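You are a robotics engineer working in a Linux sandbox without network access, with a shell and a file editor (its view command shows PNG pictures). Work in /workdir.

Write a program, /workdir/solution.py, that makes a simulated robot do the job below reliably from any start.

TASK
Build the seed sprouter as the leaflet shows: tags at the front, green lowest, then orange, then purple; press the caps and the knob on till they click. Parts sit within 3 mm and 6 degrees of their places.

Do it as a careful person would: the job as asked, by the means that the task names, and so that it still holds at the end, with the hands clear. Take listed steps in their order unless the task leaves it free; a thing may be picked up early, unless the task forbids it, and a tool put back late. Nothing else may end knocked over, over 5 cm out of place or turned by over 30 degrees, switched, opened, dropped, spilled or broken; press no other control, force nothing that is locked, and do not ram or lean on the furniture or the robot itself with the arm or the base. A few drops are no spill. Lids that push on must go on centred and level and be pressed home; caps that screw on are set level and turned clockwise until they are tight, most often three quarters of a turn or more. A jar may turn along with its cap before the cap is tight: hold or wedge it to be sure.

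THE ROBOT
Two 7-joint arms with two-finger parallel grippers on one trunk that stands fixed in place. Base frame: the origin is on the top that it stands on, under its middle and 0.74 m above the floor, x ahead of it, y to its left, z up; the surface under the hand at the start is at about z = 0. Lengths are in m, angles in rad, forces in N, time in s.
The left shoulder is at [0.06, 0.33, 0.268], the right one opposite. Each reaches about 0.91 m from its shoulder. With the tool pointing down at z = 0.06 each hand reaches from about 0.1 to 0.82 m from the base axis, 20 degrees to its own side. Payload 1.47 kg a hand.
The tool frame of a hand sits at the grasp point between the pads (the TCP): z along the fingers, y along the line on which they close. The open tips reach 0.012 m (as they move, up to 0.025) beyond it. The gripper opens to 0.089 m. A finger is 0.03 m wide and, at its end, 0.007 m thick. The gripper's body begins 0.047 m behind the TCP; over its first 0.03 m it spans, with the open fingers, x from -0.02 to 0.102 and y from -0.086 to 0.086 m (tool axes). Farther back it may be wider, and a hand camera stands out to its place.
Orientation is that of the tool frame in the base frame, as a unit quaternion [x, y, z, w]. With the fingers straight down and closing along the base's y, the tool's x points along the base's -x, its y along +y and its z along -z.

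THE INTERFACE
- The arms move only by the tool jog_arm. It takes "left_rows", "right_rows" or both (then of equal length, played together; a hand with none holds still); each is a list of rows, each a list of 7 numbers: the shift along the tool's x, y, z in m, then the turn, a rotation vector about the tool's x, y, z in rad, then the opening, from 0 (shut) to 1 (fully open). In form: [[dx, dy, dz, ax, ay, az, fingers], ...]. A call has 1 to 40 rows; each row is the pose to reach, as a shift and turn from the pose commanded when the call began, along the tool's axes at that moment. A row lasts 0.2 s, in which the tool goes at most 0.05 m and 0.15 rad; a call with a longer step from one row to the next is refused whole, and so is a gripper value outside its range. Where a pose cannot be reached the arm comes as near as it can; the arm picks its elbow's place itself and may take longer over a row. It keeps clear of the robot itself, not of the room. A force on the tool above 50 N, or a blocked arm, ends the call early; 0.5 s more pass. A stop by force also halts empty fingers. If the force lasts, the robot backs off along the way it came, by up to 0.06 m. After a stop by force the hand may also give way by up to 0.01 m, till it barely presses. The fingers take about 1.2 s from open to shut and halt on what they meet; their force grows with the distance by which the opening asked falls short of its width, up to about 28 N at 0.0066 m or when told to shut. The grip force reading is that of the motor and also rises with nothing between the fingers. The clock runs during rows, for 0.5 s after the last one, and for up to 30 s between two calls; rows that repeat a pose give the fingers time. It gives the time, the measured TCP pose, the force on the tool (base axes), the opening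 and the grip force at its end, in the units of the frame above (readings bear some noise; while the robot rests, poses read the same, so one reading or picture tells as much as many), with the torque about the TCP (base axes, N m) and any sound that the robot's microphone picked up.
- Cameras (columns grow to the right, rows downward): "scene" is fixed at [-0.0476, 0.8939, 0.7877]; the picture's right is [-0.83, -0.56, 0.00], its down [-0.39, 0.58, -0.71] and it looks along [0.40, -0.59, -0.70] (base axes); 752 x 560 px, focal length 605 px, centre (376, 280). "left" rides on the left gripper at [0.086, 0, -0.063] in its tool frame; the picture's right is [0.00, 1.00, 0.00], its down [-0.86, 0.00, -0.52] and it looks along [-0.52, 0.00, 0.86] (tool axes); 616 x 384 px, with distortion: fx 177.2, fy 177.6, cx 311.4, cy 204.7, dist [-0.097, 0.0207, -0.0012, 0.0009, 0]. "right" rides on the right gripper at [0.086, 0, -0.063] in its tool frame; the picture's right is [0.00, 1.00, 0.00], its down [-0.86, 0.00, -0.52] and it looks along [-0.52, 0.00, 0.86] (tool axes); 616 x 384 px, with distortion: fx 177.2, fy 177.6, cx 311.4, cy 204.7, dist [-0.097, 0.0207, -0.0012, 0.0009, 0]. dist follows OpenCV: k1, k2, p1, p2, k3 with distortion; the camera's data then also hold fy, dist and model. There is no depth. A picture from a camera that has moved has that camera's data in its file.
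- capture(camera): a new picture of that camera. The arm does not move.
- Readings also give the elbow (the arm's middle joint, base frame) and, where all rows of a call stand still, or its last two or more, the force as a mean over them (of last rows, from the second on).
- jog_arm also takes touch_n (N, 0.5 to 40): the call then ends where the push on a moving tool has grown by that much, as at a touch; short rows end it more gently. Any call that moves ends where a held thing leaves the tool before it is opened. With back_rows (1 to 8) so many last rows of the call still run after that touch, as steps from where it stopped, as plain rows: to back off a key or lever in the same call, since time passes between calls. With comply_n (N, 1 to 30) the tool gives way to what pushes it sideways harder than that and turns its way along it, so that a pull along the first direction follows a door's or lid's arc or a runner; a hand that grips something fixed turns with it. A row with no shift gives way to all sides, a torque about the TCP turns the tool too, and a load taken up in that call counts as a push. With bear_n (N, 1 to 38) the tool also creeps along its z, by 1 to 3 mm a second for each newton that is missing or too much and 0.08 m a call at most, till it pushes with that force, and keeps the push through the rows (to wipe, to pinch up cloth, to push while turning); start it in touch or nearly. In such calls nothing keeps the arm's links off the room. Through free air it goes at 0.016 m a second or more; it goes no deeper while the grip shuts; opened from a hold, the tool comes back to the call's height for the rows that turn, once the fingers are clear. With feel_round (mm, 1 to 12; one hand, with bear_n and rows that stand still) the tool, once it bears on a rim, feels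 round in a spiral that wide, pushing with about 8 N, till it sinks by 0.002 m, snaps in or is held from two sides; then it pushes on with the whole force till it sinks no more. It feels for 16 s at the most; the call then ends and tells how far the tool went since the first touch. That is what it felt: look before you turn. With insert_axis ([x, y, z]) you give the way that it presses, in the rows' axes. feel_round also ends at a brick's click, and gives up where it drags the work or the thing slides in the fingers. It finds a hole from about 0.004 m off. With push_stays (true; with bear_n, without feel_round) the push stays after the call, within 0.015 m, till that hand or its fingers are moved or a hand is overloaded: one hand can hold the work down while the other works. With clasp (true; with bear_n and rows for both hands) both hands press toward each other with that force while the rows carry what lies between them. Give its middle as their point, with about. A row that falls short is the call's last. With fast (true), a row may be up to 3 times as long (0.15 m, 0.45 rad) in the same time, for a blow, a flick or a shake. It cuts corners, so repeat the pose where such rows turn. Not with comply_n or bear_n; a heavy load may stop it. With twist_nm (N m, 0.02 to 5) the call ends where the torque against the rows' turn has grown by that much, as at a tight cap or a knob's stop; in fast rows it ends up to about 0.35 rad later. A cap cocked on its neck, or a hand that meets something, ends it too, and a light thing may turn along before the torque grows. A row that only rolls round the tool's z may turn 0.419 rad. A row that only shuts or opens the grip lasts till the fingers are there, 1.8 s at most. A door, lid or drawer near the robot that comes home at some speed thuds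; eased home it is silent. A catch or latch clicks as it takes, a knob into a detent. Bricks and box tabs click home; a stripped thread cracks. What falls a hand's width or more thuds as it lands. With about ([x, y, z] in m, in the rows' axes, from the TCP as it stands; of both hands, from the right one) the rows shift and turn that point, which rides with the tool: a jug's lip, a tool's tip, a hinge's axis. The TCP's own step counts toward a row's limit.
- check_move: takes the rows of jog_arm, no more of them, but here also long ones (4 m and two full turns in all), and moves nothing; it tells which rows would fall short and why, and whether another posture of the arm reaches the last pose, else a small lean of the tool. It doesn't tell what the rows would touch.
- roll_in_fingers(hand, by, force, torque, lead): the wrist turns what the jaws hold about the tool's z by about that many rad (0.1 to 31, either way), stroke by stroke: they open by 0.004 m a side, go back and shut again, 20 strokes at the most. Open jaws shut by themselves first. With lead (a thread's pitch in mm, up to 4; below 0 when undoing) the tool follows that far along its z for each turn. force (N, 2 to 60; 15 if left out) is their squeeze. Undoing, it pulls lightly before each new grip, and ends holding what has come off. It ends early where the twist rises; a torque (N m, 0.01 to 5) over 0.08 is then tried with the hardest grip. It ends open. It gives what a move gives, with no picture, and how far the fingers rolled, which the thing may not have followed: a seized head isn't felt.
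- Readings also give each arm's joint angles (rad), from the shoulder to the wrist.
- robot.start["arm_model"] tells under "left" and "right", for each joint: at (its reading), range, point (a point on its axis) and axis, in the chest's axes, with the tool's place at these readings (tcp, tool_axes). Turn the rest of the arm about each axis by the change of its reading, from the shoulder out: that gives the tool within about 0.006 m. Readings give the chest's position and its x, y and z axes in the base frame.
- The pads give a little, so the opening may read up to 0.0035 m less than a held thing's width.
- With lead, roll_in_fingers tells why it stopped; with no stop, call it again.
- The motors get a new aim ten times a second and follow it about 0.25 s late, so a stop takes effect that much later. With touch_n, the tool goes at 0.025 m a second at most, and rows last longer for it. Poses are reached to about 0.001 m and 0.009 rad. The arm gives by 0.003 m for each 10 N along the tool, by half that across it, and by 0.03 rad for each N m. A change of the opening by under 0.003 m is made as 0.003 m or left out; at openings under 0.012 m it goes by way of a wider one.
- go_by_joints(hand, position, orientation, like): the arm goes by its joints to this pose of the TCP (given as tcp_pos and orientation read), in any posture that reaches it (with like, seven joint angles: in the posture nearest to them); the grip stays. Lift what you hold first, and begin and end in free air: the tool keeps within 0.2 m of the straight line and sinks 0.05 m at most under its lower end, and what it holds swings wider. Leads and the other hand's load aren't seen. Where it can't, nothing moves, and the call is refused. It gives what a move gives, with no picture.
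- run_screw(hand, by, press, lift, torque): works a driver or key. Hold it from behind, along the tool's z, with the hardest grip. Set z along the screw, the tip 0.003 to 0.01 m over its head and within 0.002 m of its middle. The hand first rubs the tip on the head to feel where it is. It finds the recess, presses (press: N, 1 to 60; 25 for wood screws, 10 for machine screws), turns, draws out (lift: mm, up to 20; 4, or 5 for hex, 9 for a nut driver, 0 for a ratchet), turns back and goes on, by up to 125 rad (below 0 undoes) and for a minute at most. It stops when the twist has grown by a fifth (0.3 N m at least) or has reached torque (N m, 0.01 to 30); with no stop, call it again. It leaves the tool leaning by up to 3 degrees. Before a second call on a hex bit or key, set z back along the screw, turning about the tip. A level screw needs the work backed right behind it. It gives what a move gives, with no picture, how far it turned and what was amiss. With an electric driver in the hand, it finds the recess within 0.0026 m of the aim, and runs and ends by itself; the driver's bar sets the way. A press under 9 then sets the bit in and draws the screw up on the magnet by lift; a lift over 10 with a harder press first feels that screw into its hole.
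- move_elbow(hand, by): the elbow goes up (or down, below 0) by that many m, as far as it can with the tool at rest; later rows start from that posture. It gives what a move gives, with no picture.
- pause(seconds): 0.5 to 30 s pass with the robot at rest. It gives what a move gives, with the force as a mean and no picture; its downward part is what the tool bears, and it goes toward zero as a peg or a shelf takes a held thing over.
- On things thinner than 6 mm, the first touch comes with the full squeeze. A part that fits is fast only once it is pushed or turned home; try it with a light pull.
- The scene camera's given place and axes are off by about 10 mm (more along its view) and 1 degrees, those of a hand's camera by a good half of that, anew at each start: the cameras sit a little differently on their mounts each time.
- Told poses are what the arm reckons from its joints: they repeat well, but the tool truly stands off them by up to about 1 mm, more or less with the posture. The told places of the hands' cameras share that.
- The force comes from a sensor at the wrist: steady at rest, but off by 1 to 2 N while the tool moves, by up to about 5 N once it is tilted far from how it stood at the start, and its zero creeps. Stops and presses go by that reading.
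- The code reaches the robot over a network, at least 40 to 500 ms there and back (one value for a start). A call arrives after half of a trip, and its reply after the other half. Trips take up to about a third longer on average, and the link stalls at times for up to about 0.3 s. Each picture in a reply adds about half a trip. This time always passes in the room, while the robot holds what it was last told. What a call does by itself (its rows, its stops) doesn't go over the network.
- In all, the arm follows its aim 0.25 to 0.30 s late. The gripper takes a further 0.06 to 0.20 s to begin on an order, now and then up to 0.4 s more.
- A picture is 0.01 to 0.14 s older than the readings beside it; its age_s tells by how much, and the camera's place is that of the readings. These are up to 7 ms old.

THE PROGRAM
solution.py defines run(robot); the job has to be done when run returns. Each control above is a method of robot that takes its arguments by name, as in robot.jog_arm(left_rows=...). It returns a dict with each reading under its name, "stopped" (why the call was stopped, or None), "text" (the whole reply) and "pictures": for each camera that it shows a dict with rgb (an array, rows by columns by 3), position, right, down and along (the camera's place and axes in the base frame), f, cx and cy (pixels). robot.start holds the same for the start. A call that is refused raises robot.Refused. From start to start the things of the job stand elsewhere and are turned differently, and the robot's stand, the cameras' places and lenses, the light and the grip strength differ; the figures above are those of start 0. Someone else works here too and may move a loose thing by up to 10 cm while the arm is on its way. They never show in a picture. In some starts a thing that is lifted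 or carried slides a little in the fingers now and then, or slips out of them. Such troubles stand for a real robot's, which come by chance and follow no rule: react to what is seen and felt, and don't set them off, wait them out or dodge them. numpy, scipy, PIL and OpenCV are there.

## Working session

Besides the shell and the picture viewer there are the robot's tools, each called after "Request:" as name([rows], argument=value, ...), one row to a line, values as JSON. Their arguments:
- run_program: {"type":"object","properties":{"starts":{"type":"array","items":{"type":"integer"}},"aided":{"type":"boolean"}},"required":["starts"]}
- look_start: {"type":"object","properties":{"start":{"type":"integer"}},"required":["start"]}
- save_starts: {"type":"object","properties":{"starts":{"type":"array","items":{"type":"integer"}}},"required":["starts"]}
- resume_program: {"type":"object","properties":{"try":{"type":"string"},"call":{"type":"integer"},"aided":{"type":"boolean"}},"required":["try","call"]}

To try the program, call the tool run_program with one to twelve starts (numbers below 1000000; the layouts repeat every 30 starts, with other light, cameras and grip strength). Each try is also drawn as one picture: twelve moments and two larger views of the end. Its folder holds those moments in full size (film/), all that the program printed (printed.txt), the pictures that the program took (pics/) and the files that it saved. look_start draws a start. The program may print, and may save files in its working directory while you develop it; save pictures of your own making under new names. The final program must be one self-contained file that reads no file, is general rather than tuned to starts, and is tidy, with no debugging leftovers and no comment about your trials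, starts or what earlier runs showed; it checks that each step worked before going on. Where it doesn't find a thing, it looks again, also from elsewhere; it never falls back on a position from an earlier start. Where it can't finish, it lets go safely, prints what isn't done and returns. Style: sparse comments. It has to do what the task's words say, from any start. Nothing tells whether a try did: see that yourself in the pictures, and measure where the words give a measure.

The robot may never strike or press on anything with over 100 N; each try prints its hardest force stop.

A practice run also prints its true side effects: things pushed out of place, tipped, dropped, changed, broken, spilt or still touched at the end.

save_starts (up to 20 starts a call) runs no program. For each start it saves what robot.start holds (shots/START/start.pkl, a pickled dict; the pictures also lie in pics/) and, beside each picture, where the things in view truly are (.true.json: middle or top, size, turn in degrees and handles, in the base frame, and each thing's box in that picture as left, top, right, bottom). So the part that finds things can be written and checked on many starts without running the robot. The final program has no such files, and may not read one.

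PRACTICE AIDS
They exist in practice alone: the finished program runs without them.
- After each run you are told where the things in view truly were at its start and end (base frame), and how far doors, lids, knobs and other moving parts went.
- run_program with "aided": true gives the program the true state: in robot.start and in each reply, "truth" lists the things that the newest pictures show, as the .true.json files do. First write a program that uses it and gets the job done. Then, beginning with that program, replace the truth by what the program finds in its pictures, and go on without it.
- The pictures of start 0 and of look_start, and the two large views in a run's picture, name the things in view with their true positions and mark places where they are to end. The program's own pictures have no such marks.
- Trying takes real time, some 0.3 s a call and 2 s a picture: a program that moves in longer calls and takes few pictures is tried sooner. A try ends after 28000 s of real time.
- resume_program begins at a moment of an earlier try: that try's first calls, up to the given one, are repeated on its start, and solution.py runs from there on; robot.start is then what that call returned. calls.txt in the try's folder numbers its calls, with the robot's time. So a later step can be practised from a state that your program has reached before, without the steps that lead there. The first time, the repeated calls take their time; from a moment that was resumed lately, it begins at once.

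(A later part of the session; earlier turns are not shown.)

Request:
run_program(starts=[207,209,210,211,212,213,214,215,216,231,234,226])

```text
start 207: the program ran to its end; ended at 1268 s after 583 calls; force stops 0; side effects: none; picture: runs/056_start207/film.png
truly, at the start (base frame, m): sprouter basin middle [0.391, 0.037, 0.023], turned -85.0 degrees; sprouting tray middle [0.306, 0.222, 0.021], turned -89.0 degrees; seed sieve middle [0.315, -0.115, 0.014], turned -90.0 degrees; sieve divider middle [0.395, -0.348, 0.017], turned -104.0 degrees; mung tag middle [0.494, -0.283, 0.019], turned -104.0 degrees; sprouting tray middle [0.486, 0.258, 0.021], turned -98.0 degrees; seed sieve middle [0.455, -0.128, 0.014], turned -82.0 degrees; sieve divider middle [0.434, -0.358, 0.017], turned -104.0 degrees; lentil tag middle [0.417, -0.264, 0.019], turned -104.0 degrees; seed sieve middle [0.152, -0.062, 0.014], turned 173.0 degrees; sieve divider middle [0.473, -0.368, 0.017], turned -104.0 degrees; radish tag middle [0.456, -0.274, 0.019], turned -104.0 degrees; sprouting tray middle [0.236, 0.464, 0.021], turned 68.0 degrees; sprouter lid middle [0.443, 0.414, 0.013], turned -163.0 degrees; siphon cap middle [0.326, -0.231, 0.008], turned 114.0 degrees; siphon cap middle [0.106, 0.119, 0.008], turned -45.0 degrees
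truly, at the end (base frame, m): sprouter basin middle [0.391, 0.037, 0.023], turned -85.0 degrees; sprouting tray middle [0.378, 0.036, 0.06], turned -86.0 degrees; seed sieve middle [0.39, 0.037, 0.057], turned -86.0 degrees; mung tag middle [0.313, 0.032, 0.064], turned 94.0 degrees; sprouting tray middle [0.378, 0.036, 0.095], turned -86.0 degrees; seed sieve middle [0.391, 0.037, 0.092], turned -86.0 degrees; lentil tag middle [0.313, 0.031, 0.099], turned 94.0 degrees; seed sieve middle [0.391, 0.038, 0.127], turned -86.0 degrees; radish tag middle [0.313, 0.031, 0.134], turned -86.0 degrees; sprouting tray middle [0.378, 0.036, 0.13], turned -86.0 degrees; sprouter lid middle [0.39, 0.038, 0.157], turned 94.0 degrees; siphon cap middle [0.419, 0.013, 0.091], turned -153.0 degrees; siphon cap middle [0.419, 0.013, 0.126], turned -154.0 degrees; lid knob middle [0.39, 0.038, 0.167], turned -127.0 degrees; slotted parts board middle [0.442, -0.334, 0.007], turned -105.0 degrees
Setback: the sieve left the fingers.
Setback: the lid left the fingers.
Setback: the lid left the fingers.
The sprouter is built.

start 209: the program ran to its end; ended at 1580 s after 687 calls; force stops 0; side effects: none; picture: runs/056_start209/film.png
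truly, at the start (base frame, m): sprouter basin middle [0.5, -0.06, 0.023], turned 180.0 degrees; sprouting tray middle [0.641, 0.132, 0.021], turned -165.0 degrees; seed sieve middle [0.369, 0.191, 0.014], turned 55.0 degrees; sieve divider middle [0.169, -0.064, 0.017], turned 173.0 degrees; mung tag middle [0.246, -0.153, 0.019], turned 173.0 degrees; sprouting tray middle [0.711, -0.07, 0.021], turned -154.0 degrees; seed sieve middle [0.171, -0.245, 0.014], turned 86.0 degrees; sieve divider middle [0.165, -0.103, 0.017], turned 173.0 degrees; lentil tag middle [0.256, -0.074, 0.019], turned 173.0 degrees; seed sieve middle [0.182, 0.047, 0.014], turned -157.0 degrees; sieve divider middle [0.16, -0.143, 0.017], turned 173.0 degrees; radish tag middle [0.251, -0.114, 0.019], turned 173.0 degrees; sprouting tray middle [0.83, 0.153, 0.021], turned 92.0 degrees; sprouter lid middle [0.872, -0.161, 0.013], turned 1.0 degrees; siphon cap middle [0.355, 0.011, 0.008], turned -107.0 degrees; siphon cap middle [0.443, -0.168, 0.008], turned -164.0 degrees
truly, at the end (base frame, m): sprouter basin middle [0.5, -0.06, 0.023], turned 180.0 degrees; sprouting tray middle [0.501, -0.047, 0.095], turned 180.0 degrees; seed sieve middle [0.5, -0.059, 0.057], turned 180.0 degrees; mung tag middle [0.501, 0.018, 0.064], turned 0.0 degrees; sprouting tray middle [0.5, -0.047, 0.06], turned 180.0 degrees; seed sieve middle [0.502, -0.059, 0.127], turned 180.0 degrees; lentil tag middle [0.501, 0.019, 0.099], turned 0.0 degrees; seed sieve middle [0.501, -0.06, 0.092], turned 180.0 degrees; radish tag middle [0.501, 0.02, 0.134], turned 0.0 degrees; sprouting tray middle [0.501, -0.046, 0.13], turned 180.0 degrees; sprouter lid middle [0.501, -0.058, 0.157], turned 90.0 degrees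; siphon cap middle [0.475, -0.085, 0.126], turned 123.0 degrees; lid knob middle [0.501, -0.058, 0.167], turned 141.0 degrees; leaflet middle [0.519, -0.339, 0.133], turned 178.0 degrees; leaflet middle [0.52, -0.692, 0.133], turned 0.0 degrees
Setback: the cap left the fingers.
Setback: the sieve is not where it was.
Setback: the sieve does not go in.
The sprouter is built.

start 210: the program ran to its end; ended at 1890 s after 777 calls; force stops 0; side effects: none; picture: runs/056_start210/film.png
truly, at the start (base frame, m): sprouter basin middle [0.382, 0.185, 0.023], turned -173.0 degrees; sprouting tray middle [0.248, 0.37, 0.021], turned -93.0 degrees; seed sieve middle [0.26, 0.033, 0.014], turned -96.0 degrees; sieve divider middle [0.386, -0.23, 0.017], turned -72.0 degrees; mung tag middle [0.434, -0.122, 0.019], turned -72.0 degrees; sprouting tray middle [0.417, 0.385, 0.021], turned -180.0 degrees; seed sieve middle [0.425, 0.017, 0.014], turned -96.0 degrees; sieve divider middle [0.424, -0.217, 0.017], turned -72.0 degrees; lentil tag middle [0.359, -0.147, 0.019], turned -72.0 degrees; seed sieve middle [0.197, -0.127, 0.014], turned -104.0 degrees; sieve divider middle [0.462, -0.205, 0.017], turned -72.0 degrees; radish tag middle [0.397, -0.135, 0.019], turned -72.0 degrees; sprouting tray middle [0.233, 0.563, 0.021], turned -90.0 degrees; sprouter lid middle [0.42, 0.595, 0.013], turned 66.0 degrees; siphon cap middle [0.236, 0.219, 0.008], turned -57.0 degrees; siphon cap middle [0.218, 0.152, 0.008], turned 169.0 degrees
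truly, at the end (base frame, m): sprouter basin middle [0.382, 0.185, 0.023], turned -173.0 degrees; sprouting tray middle [0.381, 0.196, 0.095], turned -173.0 degrees; seed sieve middle [0.383, 0.184, 0.092], turned -173.0 degrees; sprouting tray middle [0.381, 0.197, 0.06], turned -173.0 degrees; seed sieve middle [0.382, 0.184, 0.057], turned -173.0 degrees; seed sieve middle [0.383, 0.184, 0.127], turned -173.0 degrees; radish tag middle [0.374, 0.26, 0.134], turned 7.0 degrees; sprouting tray middle [0.381, 0.196, 0.13], turned -173.0 degrees; sprouter lid middle [0.383, 0.183, 0.157], turned 7.0 degrees; siphon cap middle [0.36, 0.155, 0.126], turned -110.0 degrees; siphon cap middle [0.36, 0.155, 0.091], turned 30.0 degrees; lid knob middle [0.383, 0.183, 0.167], turned 58.0 degrees; leaflet middle [0.597, 0.23, 0.133], turned -91.0 degrees; slotted parts board middle [0.415, -0.194, 0.007], turned -71.0 degrees
Setback: the cap left the fingers.
Setback: the cap had slid off the pads.
Setback: the green tag left the fingers.
Setback: the divider does not go in.
Setback: the orange tag left the fingers.
The sprouter is built.

start 211: the program ran to its end; ended at 1726 s after 742 calls; force stops 0; side effects: none; picture: runs/056_start211/film.png
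truly, at the start (base frame, m): sprouter basin middle [0.393, 0.078, 0.023], turned -90.0 degrees; sprouting tray middle [0.296, 0.258, 0.021], turned 173.0 degrees; seed sieve middle [0.342, -0.078, 0.014], turned -107.0 degrees; sieve divider middle [0.359, -0.372, 0.017], turned -56.0 degrees; mung tag middle [0.378, -0.256, 0.019], turned -56.0 degrees; sprouting tray middle [0.475, 0.246, 0.021], turned -100.0 degrees; seed sieve middle [0.585, -0.251, 0.014], turned 115.0 degrees; sieve divider middle [0.393, -0.35, 0.017], turned -56.0 degrees; lentil tag middle [0.311, -0.3, 0.019], turned -56.0 degrees; seed sieve middle [0.499, -0.085, 0.014], turned -87.0 degrees; sieve divider middle [0.426, -0.328, 0.017], turned -56.0 degrees; radish tag middle [0.344, -0.278, 0.019], turned -56.0 degrees; sprouting tray middle [0.203, 0.432, 0.021], turned -94.0 degrees; sprouter lid middle [0.656, 0.403, 0.013], turned 121.0 degrees; siphon cap middle [0.121, -0.104, 0.008], turned -148.0 degrees; siphon cap middle [0.271, 0.044, 0.008], turned 102.0 degrees
truly, at the end (base frame, m): sprouter basin middle [0.393, 0.078, 0.023], turned -90.0 degrees; sprouting tray middle [0.38, 0.079, 0.095], turned -90.0 degrees; seed sieve middle [0.392, 0.078, 0.057], turned -90.0 degrees; mung tag middle [0.315, 0.078, 0.064], turned 90.0 degrees; sprouting tray middle [0.38, 0.078, 0.06], turned -90.0 degrees; seed sieve middle [0.393, 0.079, 0.127], turned -90.0 degrees; lentil tag middle [0.314, 0.079, 0.099], turned -90.0 degrees; seed sieve middle [0.393, 0.079, 0.092], turned -90.0 degrees; radish tag middle [0.314, 0.079, 0.134], turned -90.0 degrees; sprouting tray middle [0.38, 0.079, 0.13], turned -90.0 degrees; sprouter lid middle [0.392, 0.079, 0.157], turned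 90.0 degrees; siphon cap middle [0.419, 0.053, 0.091], turned -150.0 degrees; siphon cap middle [0.418, 0.053, 0.126], turned -159.0 degrees; lid knob middle [0.392, 0.079, 0.167], turned -92.0 degrees; slotted parts board middle [0.376, -0.327, 0.007], turned -56.0 degrees
Setback: the cap left the fingers.
Setback: the sieve left the fingers.
Setback: the purple tag left the fingers.
Setback: the divider left the fingers.
Setback: the divider left the fingers.
The sprouter is built.

start 212: the program ran to its end; ended at 1029 s after 475 calls; force stops 0; side effects: none; picture: runs/056_start212/film.png
truly, at the start (base frame, m): sprouter basin middle [0.405, 0.162, 0.023], turned 7.0 degrees; sprouting tray middle [0.313, 0.325, 0.021], turned -90.0 degrees; seed sieve middle [0.188, 0.062, 0.014], turned 20.0 degrees; sieve divider middle [0.56, -0.216, 0.017], turned -91.0 degrees; mung tag middle [0.642, -0.131, 0.019], turned -91.0 degrees; sprouting tray middle [0.488, 0.325, 0.021], turned -90.0 degrees; seed sieve middle [0.449, -0.08, 0.014], turned 114.0 degrees; sieve divider middle [0.6, -0.217, 0.017], turned -91.0 degrees; lentil tag middle [0.562, -0.129, 0.019], turned -91.0 degrees; seed sieve middle [0.258, -0.148, 0.014], turned -80.0 degrees; sieve divider middle [0.64, -0.218, 0.017], turned -91.0 degrees; radish tag middle [0.602, -0.13, 0.019], turned -91.0 degrees; sprouting tray middle [0.309, 0.505, 0.021], turned 144.0 degrees; sprouter lid middle [0.566, 0.49, 0.013], turned -115.0 degrees; siphon cap middle [0.498, 0.025, 0.008], turned 8.0 degrees; siphon cap middle [0.213, -0.044, 0.008], turned 18.0 degrees
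truly, at the end (base frame, m): sprouter basin middle [0.405, 0.162, 0.023], turned 7.0 degrees; sprouting tray middle [0.406, 0.15, 0.06], turned 7.0 degrees; seed sieve middle [0.405, 0.162, 0.057], turned 7.0 degrees; mung tag middle [0.414, 0.085, 0.064], turned 7.0 degrees; sprouting tray middle [0.406, 0.15, 0.095], turned 7.0 degrees; seed sieve middle [0.405, 0.163, 0.092], turned 7.0 degrees; lentil tag middle [0.413, 0.084, 0.099], turned 7.0 degrees; seed sieve middle [0.404, 0.162, 0.127], turned 7.0 degrees; radish tag middle [0.413, 0.085, 0.134], turned 7.0 degrees; sprouting tray middle [0.405, 0.149, 0.13], turned 7.0 degrees; sprouter lid middle [0.403, 0.162, 0.157], turned 7.0 degrees; lid knob middle [0.403, 0.162, 0.167], turned -160.0 degrees
The sprouter is built.

start 213: the program ran to its end; ended at 1612 s after 645 calls; force stops 0; side effects: none; picture: runs/056_start213/film.png
truly, at the start (base frame, m): sprouter basin middle [0.369, 0.06, 0.023], turned -84.0 degrees; sprouting tray middle [0.324, 0.221, 0.021], turned -88.0 degrees; seed sieve middle [0.329, -0.123, 0.014], turned 68.0 degrees; sieve divider middle [0.544, -0.326, 0.017], turned -87.0 degrees; mung tag middle [0.62, -0.236, 0.019], turned -87.0 degrees; sprouting tray middle [0.495, 0.217, 0.021], turned -91.0 degrees; seed sieve middle [0.493, -0.136, 0.014], turned -91.0 degrees; sieve divider middle [0.584, -0.325, 0.017], turned -87.0 degrees; lentil tag middle [0.54, -0.24, 0.019], turned -87.0 degrees; seed sieve middle [0.423, -0.31, 0.014], turned -63.0 degrees; sieve divider middle [0.624, -0.323, 0.017], turned -87.0 degrees; radish tag middle [0.58, -0.238, 0.019], turned -87.0 degrees; sprouting tray middle [0.268, 0.389, 0.021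], turned 26.0 degrees; sprouter lid middle [0.56, 0.429, 0.013], turned 82.0 degrees; siphon cap middle [0.513, 0.014, 0.008], turned -26.0 degrees; siphon cap middle [0.193, 0.032, 0.008], turned -178.0 degrees
truly, at the end (base frame, m): sprouter basin middle [0.369, 0.06, 0.023], turned -84.0 degrees; sprouting tray middle [0.357, 0.059, 0.06], turned -84.0 degrees; seed sieve middle [0.369, 0.061, 0.057], turned -84.0 degrees; mung tag middle [0.292, 0.053, 0.064], turned 96.0 degrees; sprouting tray middle [0.357, 0.06, 0.095], turned -84.0 degrees; seed sieve middle [0.37, 0.061, 0.092], turned -84.0 degrees; lentil tag middle [0.292, 0.054, 0.099], turned 96.0 degrees; seed sieve middle [0.368, 0.06, 0.127], turned -84.0 degrees; radish tag middle [0.291, 0.054, 0.134], turned 96.0 degrees; sprouting tray middle [0.356, 0.06, 0.13], turned -84.0 degrees; sprouter lid middle [0.368, 0.062, 0.157], turned 6.0 degrees; siphon cap middle [0.398, 0.038, 0.091], turned 170.0 degrees; siphon cap middle [0.397, 0.038, 0.126], turned 151.0 degrees; lid knob middle [0.368, 0.062, 0.167], turned -112.0 degrees; slotted parts board middle [0.583, -0.3, 0.007], turned -87.0 degrees
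Setback: a tray close by had to be found again.
Setback: the cap left the fingers.
Setback: the sieve left the fingers.
Setback: the divider does not go in.
The sprouter is built.

start 214: the program ran to its end; ended at 1149 s after 507 calls; force stops 0; side effects: none; picture: runs/056_start214/film.png
truly, at the start (base frame, m): sprouter basin middle [0.348, -0.018, 0.023], turned -91.0 degrees; sprouting tray middle [0.126, 0.182, 0.021], turned -176.0 degrees; seed sieve middle [0.257, -0.168, 0.014], turned -91.0 degrees; sieve divider middle [0.483, -0.366, 0.017], turned -111.0 degrees; mung tag middle [0.589, -0.314, 0.019], turned -111.0 degrees; sprouting tray middle [0.384, 0.164, 0.021], turned -173.0 degrees; seed sieve middle [0.4, -0.182, 0.014], turned -88.0 degrees; sieve divider middle [0.52, -0.381, 0.017], turned -111.0 degrees; lentil tag middle [0.514, -0.285, 0.019], turned -111.0 degrees; seed sieve middle [0.248, -0.35, 0.014], turned -88.0 degrees; sieve divider middle [0.558, -0.395, 0.017], turned -111.0 degrees; radish tag middle [0.552, -0.3, 0.019], turned -111.0 degrees; sprouting tray middle [0.256, 0.387, 0.021], turned -68.0 degrees; sprouter lid middle [0.518, 0.398, 0.013], turned 83.0 degrees; siphon cap middle [0.117, -0.102, 0.008], turned -122.0 degrees; siphon cap middle [0.179, -0.04, 0.008], turned -81.0 degrees
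truly, at the end (base frame, m): sprouter basin middle [0.347, -0.018, 0.023], turned -92.0 degrees; sprouting tray middle [0.335, -0.019, 0.095], turned -92.0 degrees; seed sieve middle [0.348, -0.018, 0.092], turned -92.0 degrees; sprouting tray middle [0.335, -0.018, 0.06], turned -92.0 degrees; seed sieve middle [0.347, -0.018, 0.057], turned -92.0 degrees; seed sieve middle [0.347, -0.019, 0.127], turned -92.0 degrees; radish tag middle [0.269, -0.016, 0.134], turned 88.0 degrees; sprouting tray middle [0.335, -0.019, 0.13], turned -92.0 degrees; sprouter lid middle [0.347, -0.019, 0.157], turned -2.0 degrees; siphon cap middle [0.372, -0.046, 0.126], turned -147.0 degrees; lid knob middle [0.347, -0.019, 0.167], turned 174.0 degrees; slotted parts board middle [0.528, -0.357, 0.007], turned -111.0 degrees
Setback: the tray is not where it was.
The sprouter is built.

start 215: the program ran to its end; ended at 1339 s after 632 calls; force stops 0; side effects: none; picture: runs/056_start215/film.png
truly, at the start (base frame, m): sprouter basin middle [0.424, 0.063, 0.023], turned -31.0 degrees; sprouting tray middle [0.41, 0.353, 0.021], turned -129.0 degrees; seed sieve middle [0.204, 0.061, 0.014], turned -136.0 degrees; sieve divider middle [0.253, -0.257, 0.017], turned -139.0 degrees; mung tag middle [0.371, -0.262, 0.019], turned -139.0 degrees; sprouting tray middle [0.515, 0.215, 0.021], turned -132.0 degrees; seed sieve middle [0.28, -0.092, 0.014], turned -132.0 degrees; sieve divider middle [0.279, -0.288, 0.017], turned -139.0 degrees; lentil tag middle [0.319, -0.201, 0.019], turned -139.0 degrees; seed sieve middle [0.117, -0.069, 0.014], turned -144.0 degrees; sieve divider middle [0.305, -0.318, 0.017], turned -139.0 degrees; radish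 tag middle [0.345, -0.231, 0.019], turned -139.0 degrees; sprouting tray middle [0.538, 0.456, 0.021], turned 40.0 degrees; sprouter lid middle [0.742, 0.256, 0.013], turned 37.0 degrees; siphon cap middle [0.18, 0.176, 0.008], turned -27.0 degrees; siphon cap middle [0.237, 0.193, 0.008], turned 126.0 degrees
truly, at the end (base frame, m): sprouter basin middle [0.424, 0.063, 0.023], turned -31.0 degrees; sprouting tray middle [0.418, 0.054, 0.095], turned -31.0 degrees; seed sieve middle [0.425, 0.064, 0.092], turned -31.0 degrees; mung tag middle [0.384, -0.002, 0.064], turned -31.0 degrees; sprouting tray middle [0.418, 0.053, 0.06], turned -31.0 degrees; seed sieve middle [0.425, 0.064, 0.057], turned -31.0 degrees; sieve divider middle [0.425, 0.064, 0.095], turned 149.0 degrees; lentil tag middle [0.384, -0.001, 0.099], turned -31.0 degrees; seed sieve middle [0.424, 0.065, 0.127], turned -31.0 degrees; sieve divider middle [0.424, 0.065, 0.13], turned 149.0 degrees; radish tag middle [0.384, -0.002, 0.134], turned -31.0 degrees; sprouting tray middle [0.418, 0.054, 0.13], turned -31.0 degrees; sprouter lid middle [0.424, 0.064, 0.157], turned -31.0 degrees; lid knob middle [0.424, 0.064, 0.167], turned 147.0 degrees; slotted parts board middle [0.298, -0.271, 0.007], turned -140.0 degrees
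Setback: the divider does not go in.
Setback: the divider does not go in.
The sprouter is built.

start 216: the program ran to its end; ended at 1273 s after 579 calls; force stops 0; side effects: none; picture: runs/056_start216/film.png
truly, at the start (base frame, m): sprouter basin middle [0.417, 0.129, 0.023], turned -91.0 degrees; sprouting tray middle [0.237, 0.333, 0.021], turned 106.0 degrees; seed sieve middle [0.251, 0.086, 0.014], turned -95.0 degrees; sieve divider middle [0.513, -0.227, 0.017], turned -65.0 degrees; mung tag middle [0.548, -0.115, 0.019], turned -65.0 degrees; sprouting tray middle [0.493, 0.299, 0.021], turned -88.0 degrees; seed sieve middle [0.448, -0.015, 0.014], turned -95.0 degrees; sieve divider middle [0.549, -0.21, 0.017], turned -65.0 degrees; lentil tag middle [0.475, -0.149, 0.019], turned -65.0 degrees; seed sieve middle [0.273, -0.069, 0.014], turned -82.0 degrees; sieve divider middle [0.585, -0.193, 0.017], turned -65.0 degrees; radish tag middle [0.512, -0.132, 0.019], turned -65.0 degrees; sprouting tray middle [0.23, 0.533, 0.021], turned 148.0 degrees; sprouter lid middle [0.596, 0.552, 0.013], turned -166.0 degrees; siphon cap middle [0.515, 0.422, 0.008], turned 27.0 degrees; siphon cap middle [0.536, 0.088, 0.008], turned 152.0 degrees
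truly, at the end (base frame, m): sprouter basin middle [0.417, 0.129, 0.023], turned -91.0 degrees; sprouting tray middle [0.405, 0.129, 0.095], turned -92.0 degrees; seed sieve middle [0.418, 0.129, 0.092], turned -92.0 degrees; sieve divider middle [0.417, 0.128, 0.13], turned -92.0 degrees; mung tag middle [0.34, 0.13, 0.064], turned 89.0 degrees; sprouting tray middle [0.405, 0.129, 0.06], turned -91.0 degrees; seed sieve middle [0.417, 0.129, 0.057], turned -92.0 degrees; sieve divider middle [0.418, 0.129, 0.095], turned 88.0 degrees; lentil tag middle [0.34, 0.13, 0.099], turned -92.0 degrees; seed sieve middle [0.417, 0.129, 0.127], turned -92.0 degrees; radish tag middle [0.339, 0.131, 0.134], turned 88.0 degrees; sprouting tray middle [0.404, 0.128, 0.13], turned -92.0 degrees; sprouter lid middle [0.416, 0.128, 0.157], turned 88.0 degrees; siphon cap middle [0.442, 0.101, 0.126], turned 69.0 degrees; siphon cap middle [0.442, 0.102, 0.091], turned -15.0 degrees; siphon cap middle [0.442, 0.102, 0.056], turned -78.0 degrees
The sprouter is built.

start 231: the program ran to its end; ended at 1412 s after 622 calls; force stops 0; side effects: none; picture: runs/056_start231/film.png
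truly, at the start (base frame, m): sprouter basin middle [0.367, 0.142, 0.023], turned -91.0 degrees; sprouting tray middle [0.327, 0.296, 0.021], turned -88.0 degrees; seed sieve middle [0.197, 0.107, 0.014], turned -58.0 degrees; sieve divider middle [0.457, -0.274, 0.017], turned -75.0 degrees; mung tag middle [0.511, -0.169, 0.019], turned -75.0 degrees; sprouting tray middle [0.507, 0.352, 0.021], turned -4.0 degrees; seed sieve middle [0.5, -0.038, 0.014], turned -166.0 degrees; sieve divider middle [0.495, -0.263, 0.017], turned -75.0 degrees; lentil tag middle [0.434, -0.19, 0.019], turned -75.0 degrees; seed sieve middle [0.302, -0.089, 0.014], turned -83.0 degrees; sieve divider middle [0.534, -0.253, 0.017], turned -75.0 degrees; radish tag middle [0.472, -0.179, 0.019], turned -75.0 degrees; sprouting tray middle [0.266, 0.5, 0.021], turned -66.0 degrees; sprouter lid middle [0.486, 0.549, 0.013], turned 165.0 degrees; siphon cap middle [0.273, -0.003, 0.008], turned -167.0 degrees; siphon cap middle [0.149, 0.308, 0.008], turned 89.0 degrees
truly, at the end (base frame, m): sprouter basin middle [0.367, 0.143, 0.023], turned -91.0 degrees; sprouting tray middle [0.354, 0.143, 0.06], turned -91.0 degrees; seed sieve middle [0.366, 0.143, 0.057], turned -91.0 degrees; mung tag middle [0.288, 0.144, 0.064], turned -91.0 degrees; sprouting tray middle [0.354, 0.144, 0.095], turned -91.0 degrees; seed sieve middle [0.366, 0.144, 0.092], turned -91.0 degrees; lentil tag middle [0.288, 0.146, 0.099], turned 89.0 degrees; seed sieve middle [0.366, 0.144, 0.127], turned -91.0 degrees; sieve divider middle [0.534, -0.252, 0.017], turned -75.0 degrees; radish tag middle [0.287, 0.145, 0.134], turned 89.0 degrees; sprouting tray middle [0.353, 0.144, 0.13], turned -91.0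 degrees; sprouter lid middle [0.486, 0.549, 0.013], turned 165.0 degrees; siphon cap middle [0.391, 0.117, 0.126], turned 75.0 degrees; siphon cap middle [0.391, 0.117, 0.091], turned 124.0 degrees; lid knob middle [0.157, -0.022, 0.012], turned -170.0 degrees; slotted parts board middle [0.489, -0.239, 0.007], turned -75.0 degrees
Setback: no way to take the cap.
Setback: no way to take the cap.
Setback: no way to take the cap.
Setback: the green tag left the fingers.
Setback: the fingers missed the cap.
Setback: the divider left the fingers.
Stopped: list index out of range. Not done: divider, lid, knob.

start 234: the program ran to its end; ended at 1436 s after 659 calls; force stops 0; side effects: none; picture: runs/056_start234/film.png
truly, at the start (base frame, m): sprouter basin middle [0.413, 0.174, 0.023], turned 91.0 degrees; sprouting tray middle [0.312, 0.325, 0.021], turned -90.0 degrees; seed sieve middle [0.311, 0.012, 0.014], turned 170.0 degrees; sieve divider middle [0.427, -0.215, 0.017], turned -107.0 degrees; mung tag middle [0.528, -0.155, 0.019], turned -107.0 degrees; sprouting tray middle [0.527, 0.344, 0.021], turned -106.0 degrees; seed sieve middle [0.464, -0.006, 0.014], turned -155.0 degrees; sieve divider middle [0.465, -0.227, 0.017], turned -107.0 degrees; lentil tag middle [0.451, -0.132, 0.019], turned -107.0 degrees; seed sieve middle [0.262, -0.16, 0.014], turned -102.0 degrees; sieve divider middle [0.503, -0.238, 0.017], turned -107.0 degrees; radish tag middle [0.49, -0.143, 0.019], turned -107.0 degrees; sprouting tray middle [0.304, 0.508, 0.021], turned -118.0 degrees; sprouter lid middle [0.601, 0.559, 0.013], turned -172.0 degrees; siphon cap middle [0.14, 0.237, 0.008], turned 151.0 degrees; siphon cap middle [0.183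, 0.135, 0.008], turned -166.0 degrees
truly, at the end (base frame, m): sprouter basin middle [0.413, 0.174, 0.023], turned 91.0 degrees; sprouting tray middle [0.425, 0.174, 0.06], turned 91.0 degrees; seed sieve middle [0.413, 0.175, 0.092], turned 91.0 degrees; mung tag middle [0.491, 0.175, 0.064], turned -89.0 degrees; sprouting tray middle [0.425, 0.174, 0.095], turned 91.0 degrees; seed sieve middle [0.413, 0.174, 0.057], turned 91.0 degrees; lentil tag middle [0.49, 0.175, 0.099], turned -89.0 degrees; seed sieve middle [0.413, 0.175, 0.127], turned 91.0 degrees; sieve divider middle [0.413, 0.175, 0.13], turned 91.0 degrees; radish tag middle [0.49, 0.176, 0.134], turned -89.0 degrees; sprouting tray middle [0.425, 0.174, 0.13], turned 91.0 degrees; sprouter lid middle [0.412, 0.174, 0.157], turned -88.0 degrees; lid knob middle [0.412, 0.174, 0.167], turned 144.0 degrees; slotted parts board middle [0.472, -0.203, 0.007], turned -107.0 degrees
Setback: the fingers missed the cap.
Setback: the cap is not where it was.
Setback: the cap is not where it was.
Setback: the fingers missed the cap.
Setback: the fingers missed the cap.
Setback: the fingers missed the cap.
Setback: the fingers missed the cap.
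Setback: the fingers missed the cap.
Setback: the fingers missed the cap.
The sprouter is built.

start 226: the program ran to its end; ended at 1248 s after 589 calls; force stops 0; side effects: none; picture: runs/056_start226/film.png
truly, at the start (base frame, m): sprouter basin middle [0.399, 0.141, 0.023], turned -85.0 degrees; sprouting tray middle [0.331, 0.322, 0.021], turned -14.0 degrees; seed sieve middle [0.291, -0.014, 0.014], turned 102.0 degrees; sieve divider middle [0.417, -0.203, 0.017], turned -93.0 degrees; mung tag middle [0.501, -0.12, 0.019], turned -93.0 degrees; sprouting tray middle [0.498, 0.347, 0.021], turned -93.0 degrees; seed sieve middle [0.465, -0.015, 0.014], turned -90.0 degrees; sieve divider middle [0.457, -0.205, 0.017], turned -93.0 degrees; lentil tag middle [0.421, -0.116, 0.019], turned -93.0 degrees; seed sieve middle [0.279, -0.171, 0.014], turned -119.0 degrees; sieve divider middle [0.497, -0.207, 0.017], turned -93.0 degrees; radish tag middle [0.461, -0.118, 0.019], turned -93.0 degrees; sprouting tray middle [0.297, 0.501, 0.021], turned -94.0 degrees; sprouter lid middle [0.586, 0.523, 0.013], turned 99.0 degrees; siphon cap middle [0.211, 0.256, 0.008], turned 44.0 degrees; siphon cap middle [0.199, 0.075, 0.008], turned 101.0 degrees
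truly, at the end (base frame, m): sprouter basin middle [0.399, 0.141, 0.023], turned -85.0 degrees; sprouting tray middle [0.387, 0.139, 0.06], turned -85.0 degrees; seed sieve middle [0.401, 0.142, 0.092], turned -85.0 degrees; mung tag middle [0.321, 0.134, 0.064], turned -85.0 degrees; sprouting tray middle [0.387, 0.14, 0.095], turned -85.0 degrees; seed sieve middle [0.399, 0.141, 0.057], turned -85.0 degrees; lentil tag middle [0.322, 0.134, 0.099], turned 95.0 degrees; seed sieve middle [0.4, 0.142, 0.127], turned -85.0 degrees; radish tag middle [0.322, 0.135, 0.134], turned -85.0 degrees; sprouting tray middle [0.388, 0.141, 0.13], turned -85.0 degrees; sprouter lid middle [0.4, 0.142, 0.157], turned 5.0 degrees; siphon cap middle [0.428, 0.117, 0.056], turned 147.0 degrees; siphon cap middle [0.428, 0.118, 0.126], turned 48.0 degrees; siphon cap middle [0.428, 0.117, 0.091], turned -154.0 degrees; lid knob middle [0.4, 0.142, 0.167], turned 5.0 degrees; slotted parts board middle [0.46, -0.179, 0.007], turned -93.0 degrees
Setback: the purple tag left the fingers.
The sprouter is built.
```

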